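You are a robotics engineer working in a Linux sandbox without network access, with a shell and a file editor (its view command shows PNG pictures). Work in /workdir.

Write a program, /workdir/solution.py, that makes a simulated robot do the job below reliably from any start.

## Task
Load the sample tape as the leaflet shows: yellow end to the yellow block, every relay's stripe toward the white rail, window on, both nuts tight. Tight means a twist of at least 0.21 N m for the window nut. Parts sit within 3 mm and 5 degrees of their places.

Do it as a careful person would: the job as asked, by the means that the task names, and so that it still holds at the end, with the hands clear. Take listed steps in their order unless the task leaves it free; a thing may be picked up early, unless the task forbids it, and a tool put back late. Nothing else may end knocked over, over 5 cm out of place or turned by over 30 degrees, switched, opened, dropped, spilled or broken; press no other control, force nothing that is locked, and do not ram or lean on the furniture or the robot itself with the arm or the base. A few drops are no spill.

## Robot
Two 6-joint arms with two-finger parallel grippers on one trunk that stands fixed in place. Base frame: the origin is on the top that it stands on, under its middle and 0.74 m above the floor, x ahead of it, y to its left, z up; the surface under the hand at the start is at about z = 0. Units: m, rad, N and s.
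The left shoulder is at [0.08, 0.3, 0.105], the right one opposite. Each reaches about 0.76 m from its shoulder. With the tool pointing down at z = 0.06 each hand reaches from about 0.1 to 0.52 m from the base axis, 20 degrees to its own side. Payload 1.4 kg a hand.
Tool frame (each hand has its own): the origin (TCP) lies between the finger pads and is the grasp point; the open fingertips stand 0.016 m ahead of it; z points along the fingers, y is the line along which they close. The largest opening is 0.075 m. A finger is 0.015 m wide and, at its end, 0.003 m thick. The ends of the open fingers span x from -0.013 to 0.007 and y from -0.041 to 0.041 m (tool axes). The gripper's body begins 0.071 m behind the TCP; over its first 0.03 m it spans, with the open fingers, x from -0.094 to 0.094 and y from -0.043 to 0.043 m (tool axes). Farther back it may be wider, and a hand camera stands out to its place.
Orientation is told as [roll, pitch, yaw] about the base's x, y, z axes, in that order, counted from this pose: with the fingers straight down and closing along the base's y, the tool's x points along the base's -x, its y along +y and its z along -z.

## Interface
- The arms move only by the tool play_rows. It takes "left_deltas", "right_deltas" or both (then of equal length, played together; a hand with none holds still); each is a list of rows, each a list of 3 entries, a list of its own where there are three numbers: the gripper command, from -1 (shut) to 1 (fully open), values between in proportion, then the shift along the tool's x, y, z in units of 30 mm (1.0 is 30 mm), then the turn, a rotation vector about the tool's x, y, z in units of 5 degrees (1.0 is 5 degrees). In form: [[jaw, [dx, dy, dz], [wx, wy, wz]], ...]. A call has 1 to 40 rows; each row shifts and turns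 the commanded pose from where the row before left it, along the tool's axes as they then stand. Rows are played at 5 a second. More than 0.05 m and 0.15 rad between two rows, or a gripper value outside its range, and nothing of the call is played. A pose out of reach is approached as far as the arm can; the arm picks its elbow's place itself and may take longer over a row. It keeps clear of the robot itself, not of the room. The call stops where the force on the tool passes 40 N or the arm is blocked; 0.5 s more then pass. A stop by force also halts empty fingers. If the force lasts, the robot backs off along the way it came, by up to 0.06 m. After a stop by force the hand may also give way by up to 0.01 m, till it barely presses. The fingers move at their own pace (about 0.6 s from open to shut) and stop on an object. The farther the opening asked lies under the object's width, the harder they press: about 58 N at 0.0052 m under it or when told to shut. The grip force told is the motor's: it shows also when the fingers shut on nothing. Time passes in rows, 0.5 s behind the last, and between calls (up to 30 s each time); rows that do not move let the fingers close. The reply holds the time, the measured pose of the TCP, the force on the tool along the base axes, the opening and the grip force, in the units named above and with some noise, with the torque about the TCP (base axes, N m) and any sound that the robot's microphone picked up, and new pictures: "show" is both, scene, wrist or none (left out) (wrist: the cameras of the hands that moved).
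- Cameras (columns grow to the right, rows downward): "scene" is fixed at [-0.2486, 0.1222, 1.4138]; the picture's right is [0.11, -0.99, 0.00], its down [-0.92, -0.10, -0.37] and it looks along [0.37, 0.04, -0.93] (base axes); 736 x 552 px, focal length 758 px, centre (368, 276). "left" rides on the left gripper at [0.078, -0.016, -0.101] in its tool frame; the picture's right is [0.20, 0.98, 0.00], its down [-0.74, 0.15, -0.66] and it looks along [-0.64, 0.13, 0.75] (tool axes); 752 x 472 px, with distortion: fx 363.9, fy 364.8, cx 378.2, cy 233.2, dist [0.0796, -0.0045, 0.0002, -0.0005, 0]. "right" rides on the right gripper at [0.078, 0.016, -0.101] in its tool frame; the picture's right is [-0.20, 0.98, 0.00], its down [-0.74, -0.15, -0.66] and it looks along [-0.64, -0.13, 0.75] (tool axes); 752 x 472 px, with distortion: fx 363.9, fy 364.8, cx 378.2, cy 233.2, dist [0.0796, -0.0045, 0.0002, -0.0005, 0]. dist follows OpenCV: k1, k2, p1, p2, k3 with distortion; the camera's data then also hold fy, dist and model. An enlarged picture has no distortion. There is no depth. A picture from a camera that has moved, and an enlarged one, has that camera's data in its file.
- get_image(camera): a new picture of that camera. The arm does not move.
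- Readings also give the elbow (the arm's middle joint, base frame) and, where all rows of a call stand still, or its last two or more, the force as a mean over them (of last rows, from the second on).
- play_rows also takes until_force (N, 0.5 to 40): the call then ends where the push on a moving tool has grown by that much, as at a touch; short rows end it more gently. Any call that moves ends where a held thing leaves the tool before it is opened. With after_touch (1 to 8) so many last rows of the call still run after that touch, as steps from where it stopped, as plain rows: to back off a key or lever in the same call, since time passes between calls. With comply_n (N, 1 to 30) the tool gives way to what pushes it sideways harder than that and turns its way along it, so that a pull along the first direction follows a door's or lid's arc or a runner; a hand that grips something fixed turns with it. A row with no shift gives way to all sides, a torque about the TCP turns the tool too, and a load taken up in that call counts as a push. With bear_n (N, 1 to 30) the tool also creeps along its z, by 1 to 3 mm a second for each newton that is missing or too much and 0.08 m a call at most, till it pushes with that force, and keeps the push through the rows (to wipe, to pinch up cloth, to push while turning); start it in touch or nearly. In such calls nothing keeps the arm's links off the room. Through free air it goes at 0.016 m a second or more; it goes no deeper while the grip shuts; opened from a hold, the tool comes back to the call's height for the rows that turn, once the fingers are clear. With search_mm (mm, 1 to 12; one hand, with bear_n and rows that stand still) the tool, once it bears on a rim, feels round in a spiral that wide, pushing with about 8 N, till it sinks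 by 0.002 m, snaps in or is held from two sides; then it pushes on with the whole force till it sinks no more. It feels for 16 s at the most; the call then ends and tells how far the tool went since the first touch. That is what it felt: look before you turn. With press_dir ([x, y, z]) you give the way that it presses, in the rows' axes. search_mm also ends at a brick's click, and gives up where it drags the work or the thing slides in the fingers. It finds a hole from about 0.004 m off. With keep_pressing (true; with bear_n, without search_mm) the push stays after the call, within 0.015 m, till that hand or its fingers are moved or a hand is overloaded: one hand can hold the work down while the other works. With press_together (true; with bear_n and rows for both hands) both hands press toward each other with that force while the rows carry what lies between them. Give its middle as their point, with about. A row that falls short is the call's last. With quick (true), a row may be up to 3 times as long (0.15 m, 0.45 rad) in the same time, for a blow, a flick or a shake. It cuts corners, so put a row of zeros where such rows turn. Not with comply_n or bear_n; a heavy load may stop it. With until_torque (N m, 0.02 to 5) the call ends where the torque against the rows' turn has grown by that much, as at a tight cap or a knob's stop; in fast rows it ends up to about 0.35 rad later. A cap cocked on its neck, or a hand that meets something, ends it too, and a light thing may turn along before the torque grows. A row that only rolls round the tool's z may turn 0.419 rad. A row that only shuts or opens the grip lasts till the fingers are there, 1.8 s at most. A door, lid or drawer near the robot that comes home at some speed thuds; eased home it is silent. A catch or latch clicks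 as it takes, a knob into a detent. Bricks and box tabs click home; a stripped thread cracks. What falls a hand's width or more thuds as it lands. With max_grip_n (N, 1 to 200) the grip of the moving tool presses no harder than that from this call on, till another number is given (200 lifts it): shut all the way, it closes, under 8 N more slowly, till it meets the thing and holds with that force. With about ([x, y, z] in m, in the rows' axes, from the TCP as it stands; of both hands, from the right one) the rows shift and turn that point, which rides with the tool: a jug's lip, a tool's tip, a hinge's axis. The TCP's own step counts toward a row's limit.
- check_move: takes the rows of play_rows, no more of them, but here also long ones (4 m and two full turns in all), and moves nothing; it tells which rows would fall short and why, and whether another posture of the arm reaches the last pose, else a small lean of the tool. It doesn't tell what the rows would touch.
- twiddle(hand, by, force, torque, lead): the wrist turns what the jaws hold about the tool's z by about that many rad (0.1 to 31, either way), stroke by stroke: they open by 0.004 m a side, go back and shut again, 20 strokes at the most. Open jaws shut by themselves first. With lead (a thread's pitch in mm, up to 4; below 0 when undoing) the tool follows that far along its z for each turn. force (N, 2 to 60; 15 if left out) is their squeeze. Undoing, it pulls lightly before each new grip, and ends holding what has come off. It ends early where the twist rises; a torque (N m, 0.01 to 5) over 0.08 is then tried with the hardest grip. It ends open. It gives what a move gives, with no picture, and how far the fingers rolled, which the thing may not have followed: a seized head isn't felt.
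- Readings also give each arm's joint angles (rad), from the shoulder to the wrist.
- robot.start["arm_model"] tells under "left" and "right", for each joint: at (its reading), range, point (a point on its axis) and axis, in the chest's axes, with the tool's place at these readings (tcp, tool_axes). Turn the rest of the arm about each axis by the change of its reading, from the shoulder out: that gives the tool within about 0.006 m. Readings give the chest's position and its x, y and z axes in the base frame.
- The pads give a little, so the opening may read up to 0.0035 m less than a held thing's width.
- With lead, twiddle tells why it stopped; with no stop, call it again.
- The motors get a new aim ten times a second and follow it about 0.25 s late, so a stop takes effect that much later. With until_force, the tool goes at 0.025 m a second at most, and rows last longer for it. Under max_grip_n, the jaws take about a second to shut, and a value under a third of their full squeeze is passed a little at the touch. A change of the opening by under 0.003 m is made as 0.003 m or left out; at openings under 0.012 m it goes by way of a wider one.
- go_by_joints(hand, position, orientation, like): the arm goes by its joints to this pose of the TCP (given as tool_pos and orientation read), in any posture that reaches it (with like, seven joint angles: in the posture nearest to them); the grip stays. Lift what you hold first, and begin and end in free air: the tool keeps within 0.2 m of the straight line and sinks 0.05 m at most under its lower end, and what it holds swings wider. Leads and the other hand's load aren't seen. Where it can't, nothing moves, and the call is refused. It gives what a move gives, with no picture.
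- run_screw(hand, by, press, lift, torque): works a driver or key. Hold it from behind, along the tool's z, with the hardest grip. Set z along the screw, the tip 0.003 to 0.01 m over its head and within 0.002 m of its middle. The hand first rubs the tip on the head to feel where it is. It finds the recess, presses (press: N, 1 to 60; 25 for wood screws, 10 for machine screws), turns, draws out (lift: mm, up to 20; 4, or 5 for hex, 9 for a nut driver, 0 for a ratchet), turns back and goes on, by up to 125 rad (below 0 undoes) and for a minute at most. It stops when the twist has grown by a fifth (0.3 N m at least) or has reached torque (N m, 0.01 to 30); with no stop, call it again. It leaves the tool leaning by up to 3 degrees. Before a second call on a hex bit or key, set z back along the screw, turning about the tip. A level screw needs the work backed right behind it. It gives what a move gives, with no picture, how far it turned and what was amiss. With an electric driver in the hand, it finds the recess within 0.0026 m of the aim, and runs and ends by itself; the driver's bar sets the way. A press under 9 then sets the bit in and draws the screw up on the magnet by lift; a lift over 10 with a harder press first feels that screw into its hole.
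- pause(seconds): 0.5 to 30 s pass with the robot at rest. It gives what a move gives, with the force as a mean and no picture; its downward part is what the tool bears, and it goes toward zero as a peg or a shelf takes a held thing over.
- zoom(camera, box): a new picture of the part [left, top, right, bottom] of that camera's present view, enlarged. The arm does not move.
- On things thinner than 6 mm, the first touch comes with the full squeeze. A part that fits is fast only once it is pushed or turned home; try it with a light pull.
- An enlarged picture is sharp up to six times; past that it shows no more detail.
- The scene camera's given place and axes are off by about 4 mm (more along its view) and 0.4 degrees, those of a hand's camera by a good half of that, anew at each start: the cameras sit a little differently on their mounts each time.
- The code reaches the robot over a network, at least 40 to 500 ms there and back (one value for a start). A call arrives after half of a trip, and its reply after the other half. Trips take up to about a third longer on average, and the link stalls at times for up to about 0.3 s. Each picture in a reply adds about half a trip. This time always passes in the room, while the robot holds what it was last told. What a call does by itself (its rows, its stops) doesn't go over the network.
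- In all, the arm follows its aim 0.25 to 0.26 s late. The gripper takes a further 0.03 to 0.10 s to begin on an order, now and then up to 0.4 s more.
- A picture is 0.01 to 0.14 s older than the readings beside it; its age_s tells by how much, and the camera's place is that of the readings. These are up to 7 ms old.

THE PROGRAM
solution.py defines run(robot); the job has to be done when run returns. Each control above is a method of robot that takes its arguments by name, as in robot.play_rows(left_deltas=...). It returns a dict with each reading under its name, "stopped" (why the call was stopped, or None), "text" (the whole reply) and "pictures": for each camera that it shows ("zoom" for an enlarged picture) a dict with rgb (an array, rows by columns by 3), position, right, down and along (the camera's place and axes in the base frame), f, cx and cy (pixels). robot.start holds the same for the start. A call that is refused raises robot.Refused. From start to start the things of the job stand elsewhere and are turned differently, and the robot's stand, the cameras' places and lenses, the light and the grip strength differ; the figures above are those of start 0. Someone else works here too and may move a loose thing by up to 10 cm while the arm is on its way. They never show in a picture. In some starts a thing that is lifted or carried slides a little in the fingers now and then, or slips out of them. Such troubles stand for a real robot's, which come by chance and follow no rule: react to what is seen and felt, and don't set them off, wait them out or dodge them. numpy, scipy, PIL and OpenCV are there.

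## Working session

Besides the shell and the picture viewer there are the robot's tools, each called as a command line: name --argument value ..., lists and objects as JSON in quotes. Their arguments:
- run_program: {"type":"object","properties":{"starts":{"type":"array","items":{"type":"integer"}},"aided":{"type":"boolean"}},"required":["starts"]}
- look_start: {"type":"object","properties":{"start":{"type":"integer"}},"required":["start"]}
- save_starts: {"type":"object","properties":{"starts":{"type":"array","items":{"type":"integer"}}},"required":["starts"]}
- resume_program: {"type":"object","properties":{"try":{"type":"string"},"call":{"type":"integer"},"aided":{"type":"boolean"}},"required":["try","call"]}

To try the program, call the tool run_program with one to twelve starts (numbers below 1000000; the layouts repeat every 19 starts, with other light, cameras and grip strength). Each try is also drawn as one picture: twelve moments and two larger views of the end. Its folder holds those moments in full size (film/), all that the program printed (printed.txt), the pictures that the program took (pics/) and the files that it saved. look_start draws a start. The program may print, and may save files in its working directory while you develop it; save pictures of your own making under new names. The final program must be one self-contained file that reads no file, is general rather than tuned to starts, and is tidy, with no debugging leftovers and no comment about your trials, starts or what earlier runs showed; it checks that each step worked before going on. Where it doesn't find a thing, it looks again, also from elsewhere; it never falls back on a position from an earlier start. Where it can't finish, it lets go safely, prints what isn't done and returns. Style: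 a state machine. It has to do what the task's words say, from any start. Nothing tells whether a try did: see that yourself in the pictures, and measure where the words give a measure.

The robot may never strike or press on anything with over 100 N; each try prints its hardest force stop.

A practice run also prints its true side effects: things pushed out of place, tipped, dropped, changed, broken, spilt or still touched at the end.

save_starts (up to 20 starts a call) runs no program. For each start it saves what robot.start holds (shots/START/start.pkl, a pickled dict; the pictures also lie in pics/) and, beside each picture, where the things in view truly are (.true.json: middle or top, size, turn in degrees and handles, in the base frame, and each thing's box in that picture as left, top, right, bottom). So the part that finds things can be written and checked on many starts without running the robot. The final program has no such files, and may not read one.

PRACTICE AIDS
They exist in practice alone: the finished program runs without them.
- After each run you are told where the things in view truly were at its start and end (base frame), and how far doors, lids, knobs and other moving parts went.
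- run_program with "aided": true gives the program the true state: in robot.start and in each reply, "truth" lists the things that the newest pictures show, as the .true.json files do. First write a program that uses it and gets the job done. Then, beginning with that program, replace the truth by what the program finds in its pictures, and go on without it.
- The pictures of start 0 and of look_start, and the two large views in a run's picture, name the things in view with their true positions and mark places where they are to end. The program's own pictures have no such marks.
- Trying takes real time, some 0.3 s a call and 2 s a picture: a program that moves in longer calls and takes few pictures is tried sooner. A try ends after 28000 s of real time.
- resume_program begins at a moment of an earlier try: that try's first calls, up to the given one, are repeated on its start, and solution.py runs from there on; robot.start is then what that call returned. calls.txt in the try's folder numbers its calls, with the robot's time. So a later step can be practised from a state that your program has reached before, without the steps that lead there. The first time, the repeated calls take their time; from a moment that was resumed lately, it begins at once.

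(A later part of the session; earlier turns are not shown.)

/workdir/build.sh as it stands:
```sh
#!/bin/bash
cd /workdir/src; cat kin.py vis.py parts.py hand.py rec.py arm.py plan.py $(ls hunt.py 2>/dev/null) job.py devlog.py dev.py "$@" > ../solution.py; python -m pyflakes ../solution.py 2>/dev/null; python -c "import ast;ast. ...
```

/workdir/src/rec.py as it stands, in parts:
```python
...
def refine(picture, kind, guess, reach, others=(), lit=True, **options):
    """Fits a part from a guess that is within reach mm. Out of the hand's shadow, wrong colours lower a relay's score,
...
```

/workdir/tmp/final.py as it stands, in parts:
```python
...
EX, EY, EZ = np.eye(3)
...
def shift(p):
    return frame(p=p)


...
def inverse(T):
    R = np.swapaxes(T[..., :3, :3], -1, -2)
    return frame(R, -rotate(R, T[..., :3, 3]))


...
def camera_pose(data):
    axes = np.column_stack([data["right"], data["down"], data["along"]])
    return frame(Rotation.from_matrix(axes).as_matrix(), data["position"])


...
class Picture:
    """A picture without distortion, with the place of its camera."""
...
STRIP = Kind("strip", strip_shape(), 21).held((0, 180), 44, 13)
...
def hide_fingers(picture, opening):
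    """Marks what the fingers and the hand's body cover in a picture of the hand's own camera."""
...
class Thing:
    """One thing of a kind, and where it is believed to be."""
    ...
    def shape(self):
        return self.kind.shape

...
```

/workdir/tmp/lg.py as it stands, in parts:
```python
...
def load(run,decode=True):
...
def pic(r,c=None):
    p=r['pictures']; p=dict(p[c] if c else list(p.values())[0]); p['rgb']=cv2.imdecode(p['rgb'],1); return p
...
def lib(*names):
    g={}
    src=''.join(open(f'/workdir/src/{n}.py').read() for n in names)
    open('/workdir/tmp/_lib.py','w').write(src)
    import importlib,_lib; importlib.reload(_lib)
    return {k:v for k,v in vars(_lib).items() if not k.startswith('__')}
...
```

run_program --starts '[100,101,102,103,104,105]' --aided false

```text
start 100: the program ran to its end; ended at 1240 s after 818 calls; force stops 0; side effects: none; picture: runs/027_start100/film.png
truly, at the start (base frame, m): tape jig middle [0.28, 0.239, 0.029], turned -91.0 degrees; carrier strip middle [0.281, 0.516, 0.019], turned -107.0 degrees; relay middle [0.25, 0.059, 0.017], turned -93.0 degrees; relay middle [0.175, -0.208, 0.013], turned 73.0 degrees; relay middle [0.493, -0.209, 0.009], turned -26.0 degrees; relay middle [0.259, -0.178, 0.017], turned -9.0 degrees; relay middle [0.379, 0.18, 0.009], turned -95.0 degrees; relay middle [0.337, -0.05, 0.017], turned -99.0 degrees; relay middle [0.333, -0.116, 0.017], turned -171.0 degrees; relay middle [0.467, -0.034, 0.014], turned -54.0 degrees; jig window middle [0.424, 0.59, 0.021], turned -105.0 degrees; window nut middle [0.407, -0.236, 0.013], turned 159.0 degrees; window nut middle [0.335, -0.171, 0.017], turned -43.0 degrees; leaflet middle [0.604,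 0.244, 0.133], turned -90.0 degrees; relay kit board middle [0.325, -0.083, 0.004], turned -93.0 degrees; window kit board middle [0.346, 0.542, 0.004], turned -91.0 degrees
truly, at the end (base frame, m): tape jig middle [0.28, 0.239, 0.029], turned -91.0 degrees; carrier strip middle [0.279, 0.24, 0.027], turned -91.0 degrees; relay middle [0.281, 0.3, 0.027], turned -91.0 degrees; relay middle [0.279, 0.18, 0.027], turned -91.0 degrees; relay middle [0.278, 0.155, 0.027], turned -91.0 degrees; relay middle [0.278, 0.203, 0.027], turned -91.0 degrees; relay middle [0.28, 0.323, 0.027], turned -90.0 degrees; relay middle [0.28, 0.276, 0.027], turned -91.0 degrees; relay middle [0.279, 0.251, 0.027], turned -91.0 degrees; relay middle [0.279, 0.228, 0.027], turned -91.0 degrees; jig window middle [0.28, 0.24, 0.05], turned -91.0 degrees; window nut middle [0.278, 0.117, 0.051], turned -39.0 degrees; window nut middle [0.281, 0.361, 0.051], turned -88.0 degrees; window kit board middle [0.346, 0.542, 0.004], turned -91.0 degrees; leaflet middle [0.604, 0.244, 0.133], turned -90.0 degrees; relay kit board middle [0.325, -0.083, 0.004], turned -93.0 degrees
Trying again after this: relay 4 does not go into its place
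The tape is loaded, the window is on and both nuts are tight.

start 101: the program ran to its end; ended at 438 s after 313 calls; force stops 0; side effects: none; picture: runs/027_start101/film.png
truly, at the start (base frame, m): tape jig middle [0.296, 0.093, 0.029], turned -89.0 degrees; carrier strip middle [0.33, 0.499, 0.019], turned -53.0 degrees; relay middle [0.381, 0.154, 0.009], turned -24.0 degrees; relay middle [0.453, -0.247, 0.017], turned -3.0 degrees; relay middle [0.501, -0.272, 0.009], turned -60.0 degrees; relay middle [0.271, -0.328, 0.017], turned -7.0 degrees; relay middle [0.222, 0.112, 0.009], turned 9.0 degrees; relay middle [0.342, -0.263, 0.017], turned -169.0 degrees; relay middle [0.264, -0.413, 0.009], turned -5.0 degrees; jig window middle [0.2, 0.41, 0.019], turned -88.0 degrees; window nut middle [0.441, -0.344, 0.017], turned 40.0 degrees; relay kit board middle [0.333, -0.23, 0.004], turned -91.0 degrees; window kit board middle [0.335, 0.414, 0.004], turned -86.0 degrees; leaflet middle [0.615, 0.078, 0.133], turned -90.0 degrees; anti-static t-shirt middle [0.602, 0.523, 0.044], its own corners (two of the hem, then the upper outer ends) [[0.508, 0.514, 0.004], [0.613, 0.542, 0.002], [0.521, 0.393, 0.012], [0.532, 0.582, 0.001]], the middle of its top edge [0.712, 0.49, 0.005], 12% lying open
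truly, at the end (base frame, m): tape jig middle [0.296, 0.093, 0.029], turned -89.0 degrees; carrier strip middle [0.33, 0.499, 0.019], turned -53.0 degrees; relay middle [0.381, 0.154, 0.009], turned -24.0 degrees; relay middle [0.271, -0.328, 0.017], turned -7.0 degrees; relay middle [0.222, 0.112, 0.009], turned 9.0 degrees; relay middle [0.342, -0.263, 0.017], turned -169.0 degrees; relay middle [0.264, -0.413, 0.009], turned -5.0 degrees; jig window middle [0.2, 0.41, 0.019], turned -88.0 degrees; window nut middle [0.441, -0.344, 0.017], turned 40.0 degrees; window nut middle [0.176, -0.207, 0.009], turned -101.0 degrees; window kit board middle [0.335, 0.414, 0.004], turned -86.0 degrees; relay kit board middle [0.333, -0.23, 0.004], turned -91.0 degrees; anti-static t-shirt middle [0.602, 0.523, 0.044], its own corners (two of the hem, then the upper outer ends) [[0.508, 0.514, 0.004], [0.613, 0.542, 0.002], [0.521, 0.393, 0.012], [0.532, 0.582, 0.001]], the middle of its top edge [0.712, 0.49, 0.005], 12% lying open
Not done: the strip, relay 1, relay 2, relay 3, relay 4, relay 5, relay 6, relay 7, relay 8, the window, the nut at the yellow block, the nut at the black block.

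start 102: the program ran to its end; ended at 1176 s after 714 calls; force stops 0; side effects: none; picture: runs/027_start102/film.png
truly, at the start (base frame, m): tape jig middle [0.271, 0.239, 0.029], turned -85.0 degrees; carrier strip middle [0.423, 0.483, 0.019], turned 83.0 degrees; relay middle [0.193, 0.016, 0.013], turned 134.0 degrees; relay middle [0.46, -0.05, 0.017], turned 101.0 degrees; relay middle [0.217, -0.089, 0.017], turned 119.0 degrees; relay middle [0.271, -0.174, 0.017], turned -7.0 degrees; relay middle [0.413, 0.027, 0.017], turned 53.0 degrees; relay middle [0.343, -0.043, 0.017], turned -97.0 degrees; relay middle [0.342, -0.109, 0.017], turned -169.0 degrees; relay middle [0.376, -0.249, 0.009], turned -137.0 degrees; jig window middle [0.34, 0.631, 0.021], turned 90.0 degrees; window nut middle [0.193, -0.174, 0.013], turned 118.0 degrees; window nut middle [0.257, -0.023, 0.017], turned -29.0 degrees; leaflet middle [0.59, 0.257, 0.133], turned -93.0 degrees; relay kit board middle [0.333, -0.076, 0.004], turned -91.0 degrees; window kit board middle [0.323, 0.559, 0.004], turned -90.0 degrees
truly, at the end (base frame, m): tape jig middle [0.271, 0.238, 0.029], turned -85.0 degrees; carrier strip middle [0.271, 0.239, 0.027], turned -85.0 degrees; relay middle [0.263, 0.322, 0.027], turned -85.0 degrees; relay middle [0.272, 0.227, 0.027], turned -83.0 degrees; relay middle [0.269, 0.251, 0.027], turned -87.0 degrees; relay middle [0.276, 0.179, 0.027], turned -84.0 degrees; relay middle [0.265, 0.299, 0.027], turned -85.0 degrees; relay middle [0.267, 0.275, 0.027], turned -85.0 degrees; relay middle [0.274, 0.203, 0.027], turned -85.0 degrees; relay middle [0.279, 0.156, 0.027], turned -84.0 degrees; jig window middle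 [0.271, 0.239, 0.05], turned 95.0 degrees; window nut middle [0.282, 0.117, 0.051], turned 88.0 degrees; window kit board middle [0.323, 0.559, 0.004], turned -90.0 degrees; leaflet middle [0.59, 0.257, 0.133], turned -93.0 degrees; relay kit board middle [0.333, -0.076, 0.004], turned -91.0 degrees
The tape is loaded, the window is on and both nuts are tight.

start 103: the program ran to its end; ended at 1527 s after 822 calls; force stops 0; side effects: none; picture: runs/027_start103/film.png
truly, at the start (base frame, m): tape jig middle [0.259, 0.224, 0.029], turned -94.0 degrees; carrier strip middle [0.19, 0.57, 0.019], turned -19.0 degrees; relay middle [0.26, 0.048, 0.017], turned 131.0 degrees; relay middle [0.077, -0.166, 0.009], turned 58.0 degrees; relay middle [0.285, -0.179, 0.017], turned -6.0 degrees; relay middle [0.454, 0.24, 0.009], turned 43.0 degrees; relay middle [0.355, -0.047, 0.017], turned -96.0 degrees; relay middle [0.355, -0.113, 0.017], turned -168.0 degrees; relay middle [0.472, 0.053, 0.017], turned 67.0 degrees; jig window middle [0.394, 0.562, 0.021], turned -102.0 degrees; window nut middle [0.517, -0.137, 0.009], turned -30.0 degrees; window nut middle [0.174, -0.043, 0.009], turned -118.0 degrees; leaflet middle [0.6, 0.23, 0.133], turned -90.0 degrees; relay kit board middle [0.345, -0.08, 0.004], turned -90.0 degrees; window kit board middle [0.315, 0.543, 0.004], turned -90.0 degrees; anti-static t-shirt middle [0.602, 0.673, 0.044], its own corners (two of the hem, then the upper outer ends) [[0.508, 0.664, 0.004], [0.613, 0.692, 0.002], [0.521, 0.543, 0.012], [0.532, 0.732, 0.001]], the middle of its top edge [0.712, 0.64, 0.005], 12% lying open
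truly, at the end (base frame, m): tape jig middle [0.259, 0.224, 0.029], turned -94.0 degrees; carrier strip middle [0.259, 0.224, 0.027], turned -94.0 degrees; relay middle [0.264, 0.308, 0.027], turned -94.0 degrees; relay middle [0.252, 0.139, 0.027], turned -94.0 degrees; relay middle [0.255, 0.164, 0.027], turned -96.0 degrees; relay middle [0.256, 0.188, 0.027], turned -94.0 degrees; relay middle [0.263, 0.283, 0.027], turned -95.0 degrees; relay middle [0.257, 0.212, 0.027], turned -94.0 degrees; relay middle [0.261, 0.26, 0.027], turned -93.0 degrees; jig window middle [0.259, 0.225, 0.05], turned -94.0 degrees; window nut middle [0.25, 0.103, 0.051], turned -167.0 degrees; window nut middle [0.267, 0.346, 0.051], turned 15.0 degrees; window kit board middle [0.315, 0.543, 0.004], turned -90.0 degrees; leaflet middle [0.6, 0.23, 0.133], turned -90.0 degrees; relay kit board middle [0.345, -0.08, 0.004], turned -90.0 degrees
Trying again after this: right arm: stopped in row 17 (right hand): the arm was blocked (arm near the robot's body); the commanded pose is now the measured one
The tape is loaded, the window is on and both nuts are tight.

start 104: the program ran to its end; ended at 1781 s after 1051 calls; force stops 0; side effects: none; picture: runs/027_start104/film.png
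truly, at the start (base frame, m): tape jig middle [0.219, 0.177, 0.029], turned -96.0 degrees; carrier strip middle [0.189, 0.5, 0.019], turned -111.0 degrees; relay middle [0.317, 0.184, 0.009], turned 25.0 degrees; relay middle [0.383, -0.255, 0.017], turned 92.0 degrees; relay middle [0.447, -0.049, 0.008], turned 41.0 degrees; relay middle [0.235, -0.229, 0.017], turned -6.0 degrees; relay middle [0.262, 0.005, 0.017], turned -72.0 degrees; relay middle [0.305, -0.097, 0.017], turned -96.0 degrees; relay middle [0.305, -0.163, 0.017], turned -168.0 degrees; relay middle [0.48, -0.105, 0.009], turned -66.0 degrees; jig window middle [0.343, 0.496, 0.021], turned -91.0 degrees; window nut middle [0.283, -0.217, 0.017], turned -101.0 degrees; window nut middle [0.349, -0.299, 0.009], turned 166.0 degrees; leaflet middle [0.55, 0.18, 0.133], turned -90.0 degrees; relay kit board middle [0.295, -0.13, 0.004], turned -90.0 degrees; window kit board middle [0.303, 0.496, 0.004], turned -91.0 degrees
truly, at the end (base frame, m): tape jig middle [0.219, 0.177, 0.029], turned -96.0 degrees; carrier strip middle [0.219, 0.177, 0.027], turned -96.0 degrees; relay middle [0.228, 0.261, 0.027], turned -96.0 degrees; relay middle [0.213, 0.118, 0.027], turned -95.0 degrees; relay middle [0.211, 0.093, 0.027], turned -96.0 degrees; relay middle [0.215, 0.142, 0.027], turned -96.0 degrees; relay middle [0.225, 0.237, 0.027], turned -95.0 degrees; relay middle [0.223, 0.213, 0.027], turned -96.0 degrees; relay middle [0.221, 0.19, 0.027], turned -96.0 degrees; relay middle [0.217, 0.165, 0.027], turned -96.0 degrees; jig window middle [0.219, 0.178, 0.05], turned -96.0 degrees; window nut middle [0.231, 0.298, 0.051], turned 173.0 degrees; window nut middle [0.207, 0.056, 0.051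], turned -156.0 degrees; window kit board middle [0.303, 0.496, 0.004], turned -91.0 degrees; relay kit board middle [0.295, -0.13, 0.004], turned -90.0 degrees; leaflet middle [0.551, 0.181, 0.133], turned -90.0 degrees
Trying again after this: the relay is not between the fingers
Trying again after this: left arm: stopped in row 29 (left hand): the held thing left the tool; the commanded pose is now the measured one
Trying again after this: left arm: stopped in row 18 (left hand): the held thing left the tool; the commanded pose is now the measured one
The tape is loaded, the window is on and both nuts are tight.

start 105: the program ran to its end; ended at 1156 s after 737 calls; force stops 0; side effects: none; picture: runs/027_start105/film.png
truly, at the start (base frame, m): tape jig middle [0.262, -0.129, 0.029], turned -91.0 degrees; carrier strip middle [0.155, 0.073, 0.017], turned 171.0 degrees; relay middle [0.397, -0.266, 0.009], turned -97.0 degrees; relay middle [0.327, -0.548, 0.017], turned -135.0 degrees; relay middle [0.432, -0.336, 0.008], turned -109.0 degrees; relay middle [0.225, -0.531, 0.017], turned -4.0 degrees; relay middle [0.402, -0.133, 0.009], turned -89.0 degrees; relay middle [0.291, -0.397, 0.017], turned -94.0 degrees; relay middle [0.293, -0.463, 0.017], turned -166.0 degrees; relay middle [0.168, -0.62, 0.009], turned -78.0 degrees; jig window middle [0.388, 0.26, 0.021], turned -91.0 degrees; window nut middle [0.072, -0.588, 0.009], turned 87.0 degrees; window nut middle [0.142, -0.426, 0.01], turned -147.0 degrees; anti-static t-shirt middle [0.552, 0.323, 0.044], its own corners (two of the hem, then the upper outer ends) [[0.458, 0.314, 0.004], [0.563, 0.342, 0.002], [0.471, 0.193, 0.012], [0.482, 0.382, 0.001]], the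 middle of its top edge [0.662, 0.29, 0.005], 12% lying open; window kit board middle [0.304, 0.178, 0.004], turned -90.0 degrees; relay kit board middle [0.282, -0.43, 0.004], turned -88.0 degrees
truly, at the end (base frame, m): tape jig middle [0.261, -0.129, 0.029], turned -91.0 degrees; carrier strip middle [0.262, -0.129, 0.027], turned -91.0 degrees; relay middle [0.261, -0.189, 0.027], turned -91.0 degrees; relay middle [0.262, -0.165, 0.027], turned -91.0 degrees; relay middle [0.26, -0.213, 0.027], turned -92.0 degrees; jig window middle [0.262, -0.129, 0.05], turned -91.0 degrees; window nut middle [0.26, -0.251, 0.051], turned 100.0 degrees; relay kit board middle [0.282, -0.43, 0.004], turned -88.0 degrees; window kit board middle [0.304, 0.178, 0.004], turned -90.0 degrees; shielding bag middle [0.36, 0.67, 0.065]; anti-static t-shirt middle [0.552, 0.323, 0.044], its own corners (two of the hem, then the upper outer ends) [[0.458, 0.314, 0.004], [0.563, 0.342, 0.002], [0.471, 0.193, 0.012], [0.482, 0.382, 0.001]], the middle of its top edge [0.662, 0.29, 0.005], 12% lying open; leaflet middle [0.55, -0.12, 0.133], turned -90.0 degrees
truly, parts that move: heat sealer arm turns from 0 (shut) to 22 (open) degrees: -0 at the start, -0 to -0 on the way, -0 at the end
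The tape is loaded, the window is on and both nuts are tight.
```

```bash
cd /workdir; ls runs/027_start101; ls runs/027_start101/pics | wc -l; cat runs/027_start101/printed.txt; cut -c1-110 runs/027_start101/calls.txt | sed -n '1,5p;70,125p'
```

```text
calls.txt
film
film.png
pics
printed.txt
solution.py
310
Not done: the strip, relay 1, relay 2, relay 3, relay 4, relay 5, relay 6, relay 7, relay 8, the window, the nut at the yellow block, the nut at the black block.
1 0.8 s go_by_joints
2 4.9 s play_rows
3 5.8 s go_by_joints
4 11.9 s play_rows
5 12.0 s zoom
70 145.6 s zoom
71 152.5 s play_rows
72 152.6 s zoom
73 159.7 s play_rows
74 159.8 s zoom
75 166.4 s play_rows
76 166.6 s zoom
77 170.1 s play_rows
78 170.2 s zoom
79 203.6 s play_rows
80 203.7 s zoom
81 205.9 s play_rows
82 206.1 s zoom
83 207.9 s play_rows
84 208.0 s zoom
85 209.8 s play_rows
86 209.9 s zoom
87 211.7 s play_rows
88 211.9 s zoom
89 213.6 s play_rows
90 213.8 s zoom
91 215.6 s play_rows
92 215.7 s zoom
93 217.5 s play_rows
94 217.7 s zoom
95 219.4 s play_rows
96 219.6 s zoom
97 221.4 s play_rows
98 221.6 s zoom
99 223.4 s play_rows
100 223.6 s zoom
101 225.4 s play_rows
102 225.5 s zoom
103 227.3 s play_rows
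104 227.5 s zoom
105 229.3 s play_rows
106 229.4 s zoom
107 231.3 s play_rows
108 231.4 s zoom
109 233.2 s play_rows
110 233.4 s zoom
111 235.2 s play_rows
112 235.3 s zoom
113 237.2 s play_rows
114 237.3 s zoom
115 239.1 s play_rows
116 239.3 s zoom
117 241.1 s play_rows
118 241.3 s zoom
119 243.1 s play_rows
120 243.2 s zoom
121 245.1 s play_rows
122 245.2 s zoom
123 247.1 s play_rows
124 247.2 s zoom
125 249.0 s play_rows
```

View /workdir/runs/027_start101/film.png

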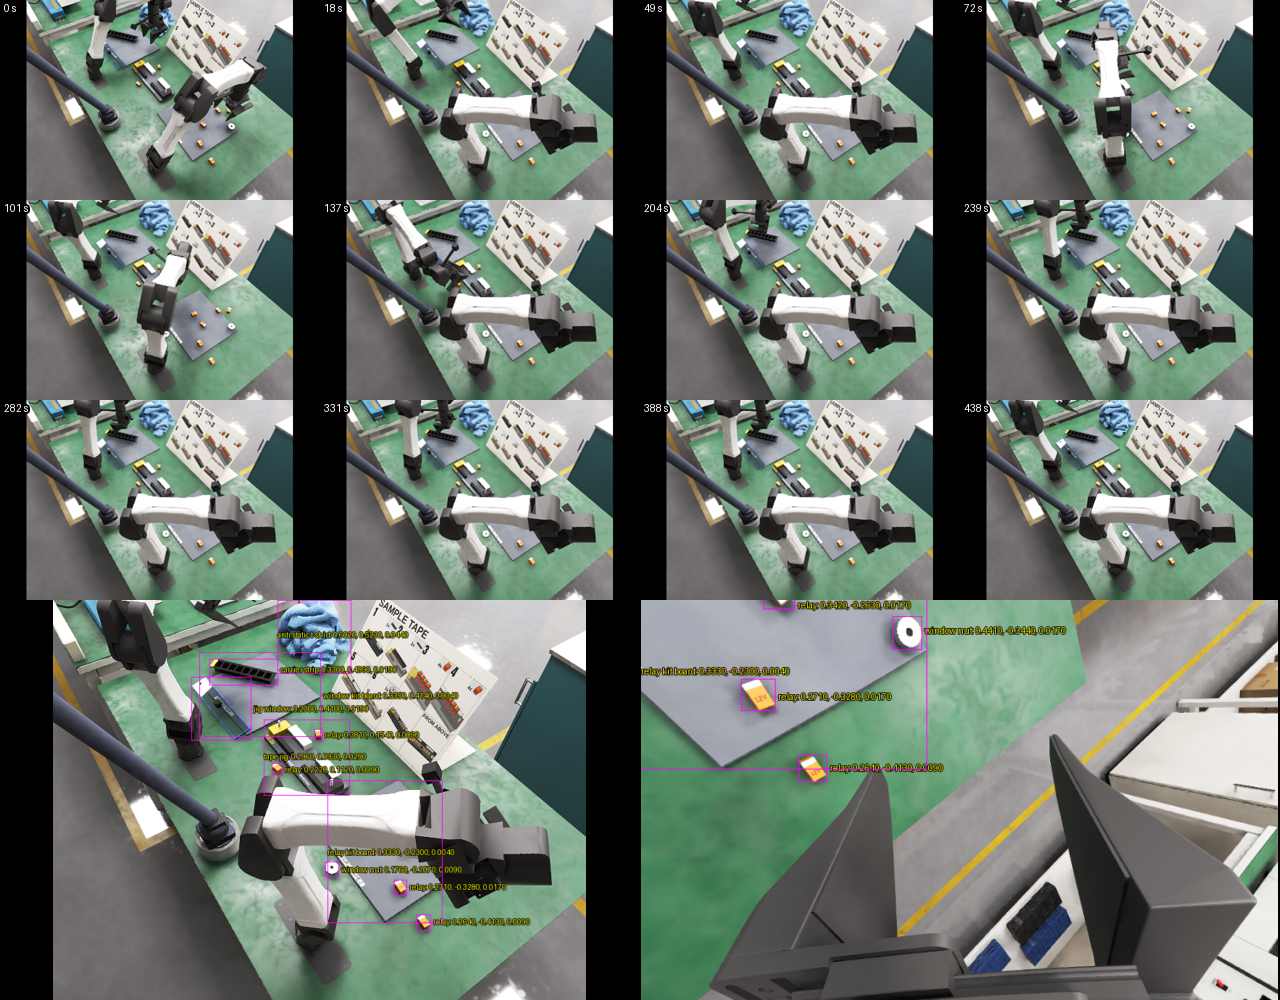

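```bash
cd /workdir/runs/027_start101/pics; ls | sed -n '68,90p' | tr '\n' ' '; python - <<'EOF'
import cv2,glob,numpy as np,json
fs=sorted(glob.glob('*.png'))
sel=fs[35:44]
print(sel)
ims=[cv2.resize(cv2.imread(f),None,fx=.55,fy=.55) for f in sel]
for f,im in zip(sel,ims): cv2.putText(im,f,(5,15),0,.5,(0,0,255),1)
h=max(i.shape[0] for i in ims); w=max(i.shape[1] for i in ims)
ims=[np.pad(i,((0,h-i.shape[0]),(0,w-i.shape[1]),(0,0))) for i in ims]
cv2.imwrite('/workdir/tmp/a.png',np.vstack([np.hstack(ims[k:k+3]) for k in range(0,9,3)]))
for f in sel:
    j=json.load(open(f[:-4]+'.json')); print(f,np.round(j['position'],3),np.round(j['along'],2))
EOF
```

```text
083_zoom.png 086_zoom.json 086_zoom.png 088_zoom.json 088_zoom.png 091_zoom.json 091_zoom.png 093_zoom.json 093_zoom.png 096_zoom.json 096_zoom.png 099_zoom.json 099_zoom.png 101_zoom.json 101_zoom.png 103_zoom.json 103_zoom.png 105_zoom.json 105_zoom.png 107_zoom.json 107_zoom.png 109_zoom.json 109_zoom.png ['088_zoom.png', '091_zoom.png', '093_zoom.png', '096_zoom.png', '099_zoom.png', '101_zoom.png', '103_zoom.png', '105_zoom.png', '107_zoom.png']
088_zoom.png [0.338 0.329 0.219] [-0.2 -0.9 -0.4]
091_zoom.png [0.266 0.158 0.24 ] [ 0.21 -0.02 -0.98]
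093_zoom.png [0.254 0.15  0.245] [ 0.18 -0.53 -0.83]
096_zoom.png [0.154 0.194 0.168] [ 0.78 -0.5  -0.37]
099_zoom.png [0.201 0.469 0.243] [ 0.59  0.1  -0.8 ]
101_zoom.png [0.266 0.549 0.176] [ 0.49 -0.4  -0.77]
103_zoom.png [0.254 0.57  0.18 ] [ 0.49 -0.4  -0.77]
105_zoom.png [0.268 0.553 0.18 ] [ 0.49 -0.4  -0.77]
107_zoom.png [0.257 0.569 0.179] [ 0.49 -0.4  -0.77]
```

View /workdir/tmp/a.png

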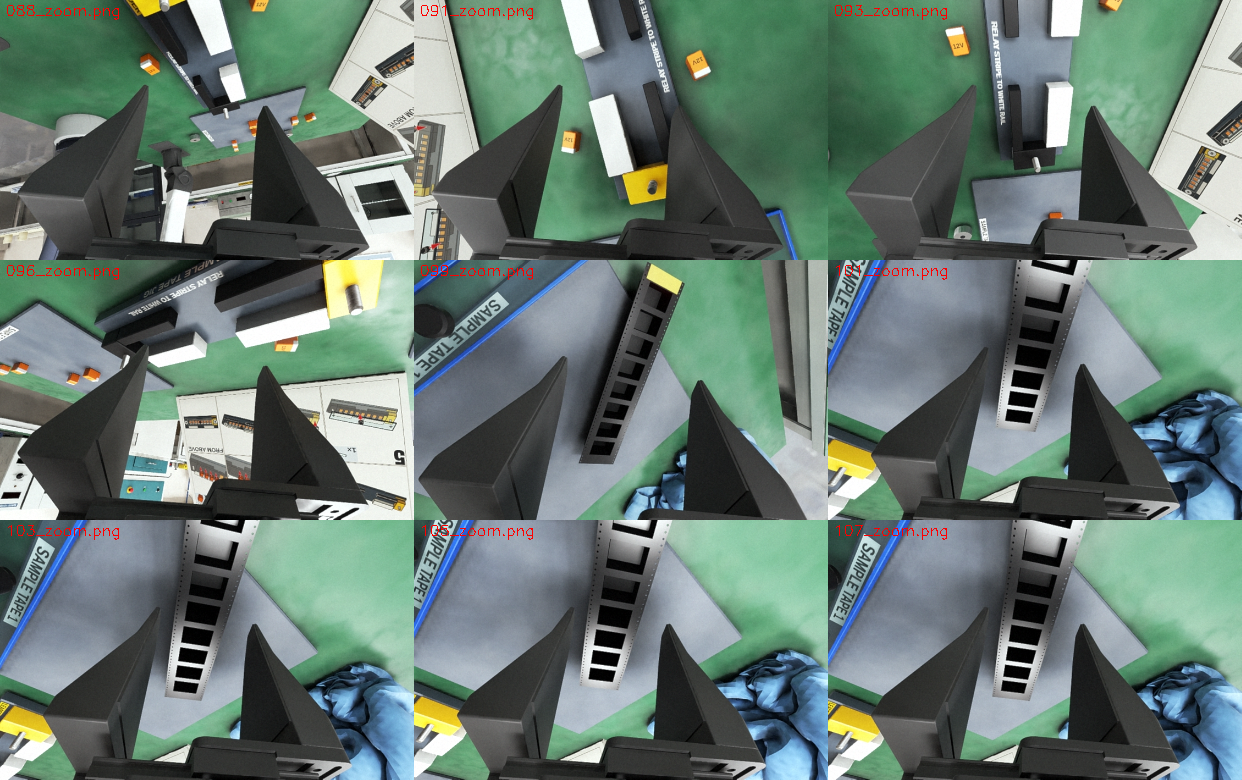

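```bash
cd /workdir; cp solution.py old/final_027.py; printf '\nPATIENCE = 10\n' > src/x7.py; ./build.sh x7.py; cat tmp/show.py | head -70; cat tmp/lg.py
```

```text
"""python show.py RUNDIR [from_call [to_call]] : print the notes; module: overlays"""
from lg import *
np.set_printoptions(precision=1,suppress=True,linewidth=200,sign=' ')
GAMMA=.7
def fmt(k,v):
    if k in('off','lead'): return '%s[%s|%s]'%(k,' '.join('%.1f'%x for x in v[:3]*1000),' '.join('%.1f'%x for x in np.degrees(v[3:])))
    if isinstance(v,np.ndarray) and v.shape==(4,4): return '%s(%.0f %.0f %.0f y%.0f t%.0f)'%(k if k!='pose' else '',*(v[:3,3]*1000),np.degrees(np.arctan2(v[1,0],v[0,0])),np.degrees(np.arccos(np.clip(v[2,2],-1,1))))
    if k in('opening','width'): return '%s=%.1f'%(k,v*1000)
    if isinstance(v,(float,np.floating)): return '%s=%.2f'%(k,v)
    if isinstance(v,tuple): return '%s=%s'%(k,tuple(int(x) for x in v))
    return str(v) if isinstance(v,str) else '%s=%s'%(k,v)
def rundir(a):
    return glob.glob('/workdir/runs/%03d_start%s'%(int(a.split('_')[0]),a.split('_')[1]))[0]
def show(run,a=0,b=10**6,calls=False):
    n=0
    for name,kw,r in load(run):
        if name not in('note','start'):
            n+=1
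            if a<=n<=b and (r.get('stopped') or calls or name in('twiddle',) or 'ound' in r.get('text','')): print('   #%d'%n,name,r.get('stopped'),' | '.join(l for l in r['text'].split('\n') if not l.startswith(('left_','right_','chest','time','truth')))[:400])
        if name=='note' and a<=kw['call']<=b and kw['what'] not in ('picture','snapshot'):
            print(kw['call'],'%.0fs'%kw['time'],kw['what'] if kw['what'] not in('fit','state') else '',' '.join(fmt(k,v) for k,v in kw.items() if k not in('what','call','time','others')))
def overlays(run,calls,G,name='a',cols=3,scale=.68):
    K={n:k for n,k in G.items() if type(k).__name__=='Kind'}; K.update({k.name:k for n,k in list(K.items())[::-1]}); ims=[]; n=0; P=None
    for nm,kw,r in load(run):
        if nm not in('note','start'):
            n+=1; P=None
            if r.get('pictures') and calls(n): P=G['Picture'](pic(r)); ims.append((255*(P.rgb/255.)**GAMMA).astype(np.uint8)); cv2.putText(ims[-1],str(n),(5,25),0,.9,(255,0,0),2); ci=0
        elif nm=='note' and P is not None:
            if kw['what']=='picture': P.pose=kw['pose']; P.tool=kw['tool']; G['hide_fingers'](P,kw['opening'])
            if kw['what']=='fit':
                oth=[G['Thing'](K[k],p) for k,p in kw.get('others',[])] or ([last] if ci and 'others' not in kw else [])
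                draw(P,G['Edges'](P,K[kw['kind']].shape,kw['pose'],oth),[(255,0,255),(0,255,255),(255,255,0)][ci%3],ims[-1]); ci+=1
                last=G['Thing'](K[kw['kind']],kw['pose'])
    sheet(ims,name,cols,scale)
if __name__=='__main__':
    if sys.argv[1]=='-p':
        G=lib('kin','vis','parts','hand','rec','arm'); s=sys.argv[3]
        want=(lambda n:int(s.split('-')[0])<=n<=int(s.split('-')[1])) if '-' in s else (lambda n:n in map(int,s.split(',')))
        overlays(rundir(sys.argv[2]),want,G,'a',*[f(x) for f,x in zip((int,float),sys.argv[4:])])
    else: show(rundir(sys.argv[1]),*map(int,sys.argv[2:]))
import pickle,cv2,numpy as np,glob,sys
sys.path.insert(0,'/workdir/src')
def load(run,decode=True):
    if isinstance(run,int): run=glob.glob(f'/workdir/runs/{run:03d}_*')[0]
    out=[]
    with open(run+'/log.pkl','rb') as f:
        while True:
            try: e=pickle.load(f)
            except Exception: break
            out.append(e)
    return out
def pic(r,c=None):
    p=r['pictures']; p=dict(p[c] if c else list(p.values())[0]); p['rgb']=cv2.imdecode(p['rgb'],1); return p
def tagged(log):
    d={};t=None
    for n,kw,r in log:
        if n=='note': t=kw['what']; d[t]=[]
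        elif n in('get_image','zoom') and t: d[t].append(pic(r))
    return d
def sheet(ims,name,cols=2,scale=1):
    ims=[i[:,:,::-1] for i in ims]
    H=max(i.shape[0] for i in ims);W=max(i.shape[1] for i in ims)
    ims=[cv2.copyMakeBorder(i,0,H-i.shape[0],0,W-i.shape[1],0) for i in ims]
    while len(ims)%cols: ims.append(ims[0]*0)
    s=np.vstack([np.hstack(ims[i:i+cols]) for i in range(0,len(ims),cols)])
    if scale!=1: s=cv2.resize(s,None,fx=scale,fy=scale,interpolation=cv2.INTER_AREA)
    cv2.imwrite('/workdir/tmp/'+name+'.png',s)
def lib(*names):
    g={}
    src=''.join(open(f'/workdir/src/{n}.py').read() for n in names)
    open('/workdir/tmp/_lib.py','w').write(src)
    import importlib,_lib; importlib.reload(_lib)
    return {k:v for k,v in vars(_lib).items() if not k.startswith('__')}
def draw(P,edges,col=(255,0,255),im=None):
    im=P.rgb.copy() if im is None else im
    for p in edges.pixels: cv2.circle(im,tuple(np.round(p*16).astype(int)),10,col,-1,cv2.LINE_AA,4)
    return im
def truth(i):
    import json
    out=[]
    for c in ('scene','left','right'):
        for t in json.load(open(f'/workdir/shots/{i%19}/pics/000_{c}.true.json'))['things']:
            if not any(o['name']==t['name'] and o['centre']==t['centre'] for o in out): out.append(t)
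    return out
```

run_program --starts '[101]' --aided false

```text
start 101: the program ran to its end; ended at 219 s after 93 calls; force stops 0; side effects: none; picture: runs/028_start101/film.png
truly, at the start (base frame, m): tape jig middle [0.296, 0.093, 0.029], turned -89.0 degrees; carrier strip middle [0.33, 0.499, 0.019], turned -53.0 degrees; relay middle [0.381, 0.154, 0.009], turned -24.0 degrees; relay middle [0.453, -0.247, 0.017], turned -3.0 degrees; relay middle [0.501, -0.272, 0.009], turned -60.0 degrees; relay middle [0.271, -0.328, 0.017], turned -7.0 degrees; relay middle [0.222, 0.112, 0.009], turned 9.0 degrees; relay middle [0.342, -0.263, 0.017], turned -169.0 degrees; relay middle [0.264, -0.413, 0.009], turned -5.0 degrees; jig window middle [0.2, 0.41, 0.019], turned -88.0 degrees; window nut middle [0.441, -0.344, 0.017], turned 40.0 degrees; relay kit board middle [0.333, -0.23, 0.004], turned -91.0 degrees; window kit board middle [0.335, 0.414, 0.004], turned -86.0 degrees; leaflet middle [0.615, 0.078, 0.133], turned -90.0 degrees; anti-static t-shirt middle [0.602, 0.523, 0.044], its own corners (two of the hem, then the upper outer ends) [[0.508, 0.514, 0.004], [0.613, 0.542, 0.002], [0.521, 0.393, 0.012], [0.532, 0.582, 0.001]], the middle of its top edge [0.712, 0.49, 0.005], 12% lying open
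truly, at the end (base frame, m): tape jig middle [0.296, 0.093, 0.029], turned -89.0 degrees; carrier strip middle [0.33, 0.499, 0.019], turned -53.0 degrees; relay middle [0.381, 0.154, 0.009], turned -24.0 degrees; relay middle [0.271, -0.328, 0.017], turned -7.0 degrees; relay middle [0.222, 0.112, 0.009], turned 9.0 degrees; relay middle [0.342, -0.263, 0.017], turned -169.0 degrees; relay middle [0.264, -0.413, 0.009], turned -5.0 degrees; jig window middle [0.2, 0.41, 0.019], turned -88.0 degrees; window nut middle [0.441, -0.344, 0.017], turned 40.0 degrees; window nut middle [0.176, -0.207, 0.009], turned -101.0 degrees; window kit board middle [0.335, 0.414, 0.004], turned -86.0 degrees; relay kit board middle [0.333, -0.23, 0.004], turned -91.0 degrees; anti-static t-shirt middle [0.602, 0.523, 0.044], its own corners (two of the hem, then the upper outer ends) [[0.508, 0.514, 0.004], [0.613, 0.542, 0.002], [0.521, 0.393, 0.012], [0.532, 0.582, 0.001]], the middle of its top edge [0.712, 0.49, 0.005], 12% lying open
Not done: the strip, relay 1, relay 2, relay 3, relay 4, relay 5, relay 6, relay 7, relay 8, the window, the nut at the yellow block, the nut at the black block.
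```

```bash
cd /workdir; cp old/final_027.py solution.py; cd tmp; python show.py 28_101 76 100 | cut -c1-200; python show.py -p 28_101 80,82,84,86 2 0.8
```

```text
76 164s gauge seen=True score=0.70 off[0.6 -0.7 0.0|-0.2 0.2 -0.0]
76 164s calibrate n=25 rms=1.11 worst=6.15 (294 94 0 y-89 t0)
78 167s gauge seen=True score=0.74 off[0.2 -0.6 -1.0|0.1 -0.3 0.3]
78 167s calibrate n=26 rms=1.10 worst=6.15 (294 94 0 y-89 t0)
78 167s calibrate n=26 rms=1.10 worst=6.15 (294 94 0 y-89 t0)
78 167s  take_stock
78 167s leaflet scores=[0.82, 0.61, 0.59] (518 81 -0 y-90 t0)
78 167s found strip things=[(np.float64(1.41), [0.327, 0.498, 0.004], -54), (np.float64(0.76), [0.231, 0.729, 0.004], 177), (np.float64(0.66), [0.336, 0.729, 0.004], -3), (np.float64(0.53), [0.426, 0.
78 167s found window things=[(np.float64(2.0), [0.198, 0.411, 0.004], 93), (np.float64(1.58), [0.201, 0.36, 0.004], 93), (np.float64(1.46), [0.195, 0.477, 0.004], 93), (np.float64(1.32), [0.204, 0.309
78 167s found relay things=[(np.float64(1.19), [0.375, 0.153, 0.013], 0), (np.float64(1.17), [0.219, 0.111, 0.013], 0), (np.float64(1.17), [0.339, -0.258, 0.013], 0), (np.float64(1.17), [0.336, -0.195
78 167s found nut things=[(np.float64(1.53), [0.174, -0.207, 0.013], 0), (np.float64(1.5), [0.438, -0.342, 0.013], 0), (np.float64(0.85), [0.204, 0.528, 0.013], 0), (np.float64(0.83), [0.438, -0.252, 
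78 167s  choose
78 167s  inspect
80 201s  STRIP (326 500 7 y-53 t1) score=0.90 inspect
80 201s  approach
80 201s plan left choice=(0, 0, 0) cost=0.16 rest=None
82 203s  STRIP (311 519 7 y-53 t1) score=0.80 approach
82 203s  approach
82 203s plan left choice=(0, 0, 0) cost=0.16 rest=None
84 205s  STRIP (326 499 7 y-53 t0) score=0.82 approach
84 205s  approach
84 205s plan left choice=(0, 0, 0) cost=0.16 rest=None
86 207s  STRIP (313 517 7 y-53 t1) score=0.82 approach
86 207s  approach
86 207s plan left choice=(0, 0, 0) cost=0.16 rest=None
88 209s  STRIP (326 499 7 y-53 t0) score=0.83 approach
88 209s  approach
88 209s plan left choice=(0, 0, 0) cost=0.16 rest=None
90 211s  STRIP (313 517 7 y-53 t1) score=0.82 approach
```

View /workdir/tmp/a.png

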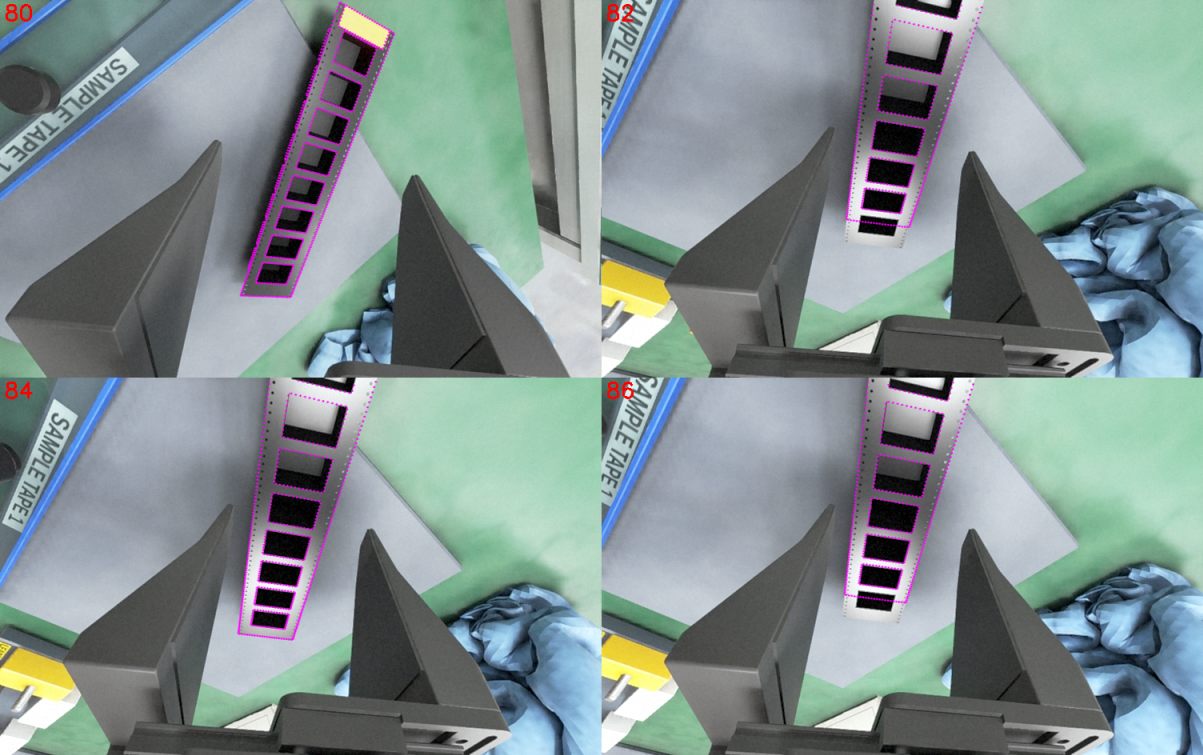

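```bash
cd /workdir/tmp; cat > pk.py <<'EOF'
"""margins between the right pocket shift and its neighbours, over all logged strip pictures"""
from lg import *
G=lib('kin','vis','parts','hand','rec','arm'); globals().update(G)
K={n:k for n,k in G.items() if type(k).__name__=='Kind'}
out=[]
for run in sorted(glob.glob('/workdir/runs/0[12][0-9]_*')):
    if int(run.split('/')[-1][:3])<19: continue
    try: f=open(run+'/log.pkl','rb')
    except OSError: continue
    n=0; last=None; ref=None
    while n<260:
        try: nm,kw,r=pickle.load(f)
        except Exception: break
        if nm not in('note','start'):
            n+=1; last=r if r.get('pictures') else None
        elif nm=='note' and last is not None:
            if kw['what']=='picture': pk=kw
            if kw['what']=='fit' and kw['kind']=='STRIP' and kw['step'] in('inspect','approach') and kw['score']>.5:
                P=Picture(pic(last)); P.pose=pk['pose']; P.tool=pk['tool']; hide_fingers(P,pk['opening'])
                pose=kw['pose']
                if kw['step']=='inspect': ref=pose
                else:
                    d=(inverse(ref)@pose)[0,3]; pose=pose@shift(-np.round(d/.024)*.024*EX)
                out.append((run[-12:],n,kw['step'],P.rgb,P.pose,P.tool,pk['opening'],P.f,P.centre,pose,kw['others']))
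pickle.dump(out,open('strips.pkl','wb')); print(len(out))
EOF
python pk.py; cat > pk2.py <<'EOF'
from lg import *
G=lib('kin','vis','parts','hand','rec','arm'); globals().update(G)
K={n:k for n,k in G.items() if type(k).__name__=='Kind'}
rows=[]
for run,n,step,rgb,pp,tool,op,f,c,pose,oth in pickle.load(open('strips.pkl','rb')):
    P=Picture(dict(rgb=rgb,right=EX,down=EY,along=EZ,position=[0,0,0],f=f,cx=c[0]+.5,cy=c[1]+.5)); P.pose=pp; P.tool=tool; hide_fingers(P,op)
    oth=[Thing(K[k],p) for k,p in oth]
    fits=[refine(P,STRIP,g,3,oth) for g in pose@shift(np.outer((0,-.024,.024),EX))]
    rows.append((run,n,step,np.array([x.score for x in fits]),np.array([x.count for x in fits]),np.array([x.bonus for x in fits])))
pickle.dump(rows,open('pk2.pkl','wb'))
for name,fn in [('score',lambda s,c,b:s),('s+bonus',lambda s,c,b:s+b)]+[('c*(s-%.2f)'%z,lambda s,c,b,z=z:c*(s-z)/c.max()) for z in (0,.2,.3,.4,.5,.6)]:
    for st in('inspect','approach'):
        m=np.array([(lambda v:[v[0]-v[1],v[0]-v[2]])(fn(*r[3:])) for r in rows if r[2]==st])
        print('%-12s'%name,st,len(m),np.sort(m[:,0])[:5].round(3),np.sort(m[:,1])[:5].round(3),np.median(m,0).round(3))
EOF
python pk2.py
```

```text
92
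score        inspect 44 [0.012 0.013 0.033 0.041 0.057] [0.064 0.065 0.07  0.07  0.073] [0.166 0.104]
score        approach 48 [-0.008 -0.004 -0.001  0.001  0.007] [0.034 0.042 0.053 0.057 0.061] [0.147 0.098]
s+bonus      inspect 44 [0.012 0.013 0.033 0.041 0.057] [0.064 0.065 0.07  0.07  0.073] [0.166 0.104]
s+bonus      approach 48 [-0.008 -0.004 -0.001  0.001  0.007] [0.034 0.042 0.053 0.057 0.061] [0.147 0.098]
c*(s-0.00)   inspect 44 [0.063 0.068 0.069 0.069 0.069] [0.018 0.021 0.027 0.03  0.107] [0.13  0.167]
c*(s-0.00)   approach 48 [0.049 0.051 0.052 0.056 0.056] [0.005 0.01  0.012 0.015 0.015] [0.08 0.14]
c*(s-0.20)   inspect 44 [0.065 0.071 0.092 0.092 0.093] [0.031 0.044 0.056 0.056 0.101] [0.135 0.155]
c*(s-0.20)   approach 48 [0.072 0.073 0.075 0.075 0.075] [0.03  0.035 0.038 0.04  0.04 ] [0.097 0.116]
c*(s-0.30)   inspect 44 [0.063 0.063 0.086 0.091 0.101] [0.036 0.056 0.069 0.07  0.094] [0.131 0.145]
c*(s-0.30)   approach 48 [0.059 0.062 0.063 0.065 0.072] [0.042 0.048 0.051 0.053 0.053] [0.105 0.104]
c*(s-0.40)   inspect 44 [0.055 0.061 0.074 0.079 0.099] [0.041 0.069 0.081 0.082 0.084] [0.131 0.132]
c*(s-0.40)   approach 48 [0.047 0.05  0.051 0.053 0.059] [0.055 0.061 0.064 0.065 0.066] [0.105 0.098]
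c*(s-0.50)   inspect 44 [0.047 0.06  0.061 0.068 0.086] [0.047 0.066 0.081 0.081 0.088] [0.139 0.121]
c*(s-0.50)   approach 48 [0.034 0.037 0.038 0.04  0.046] [0.06  0.067 0.072 0.072 0.074] [0.111 0.097]
c*(s-0.60)   inspect 44 [0.039 0.049 0.056 0.058 0.073] [0.051 0.052 0.075 0.075 0.087] [0.15  0.112]
c*(s-0.60)   approach 48 [0.021 0.024 0.025 0.028 0.034] [0.048 0.06  0.06  0.075 0.075] [0.122 0.101]
```

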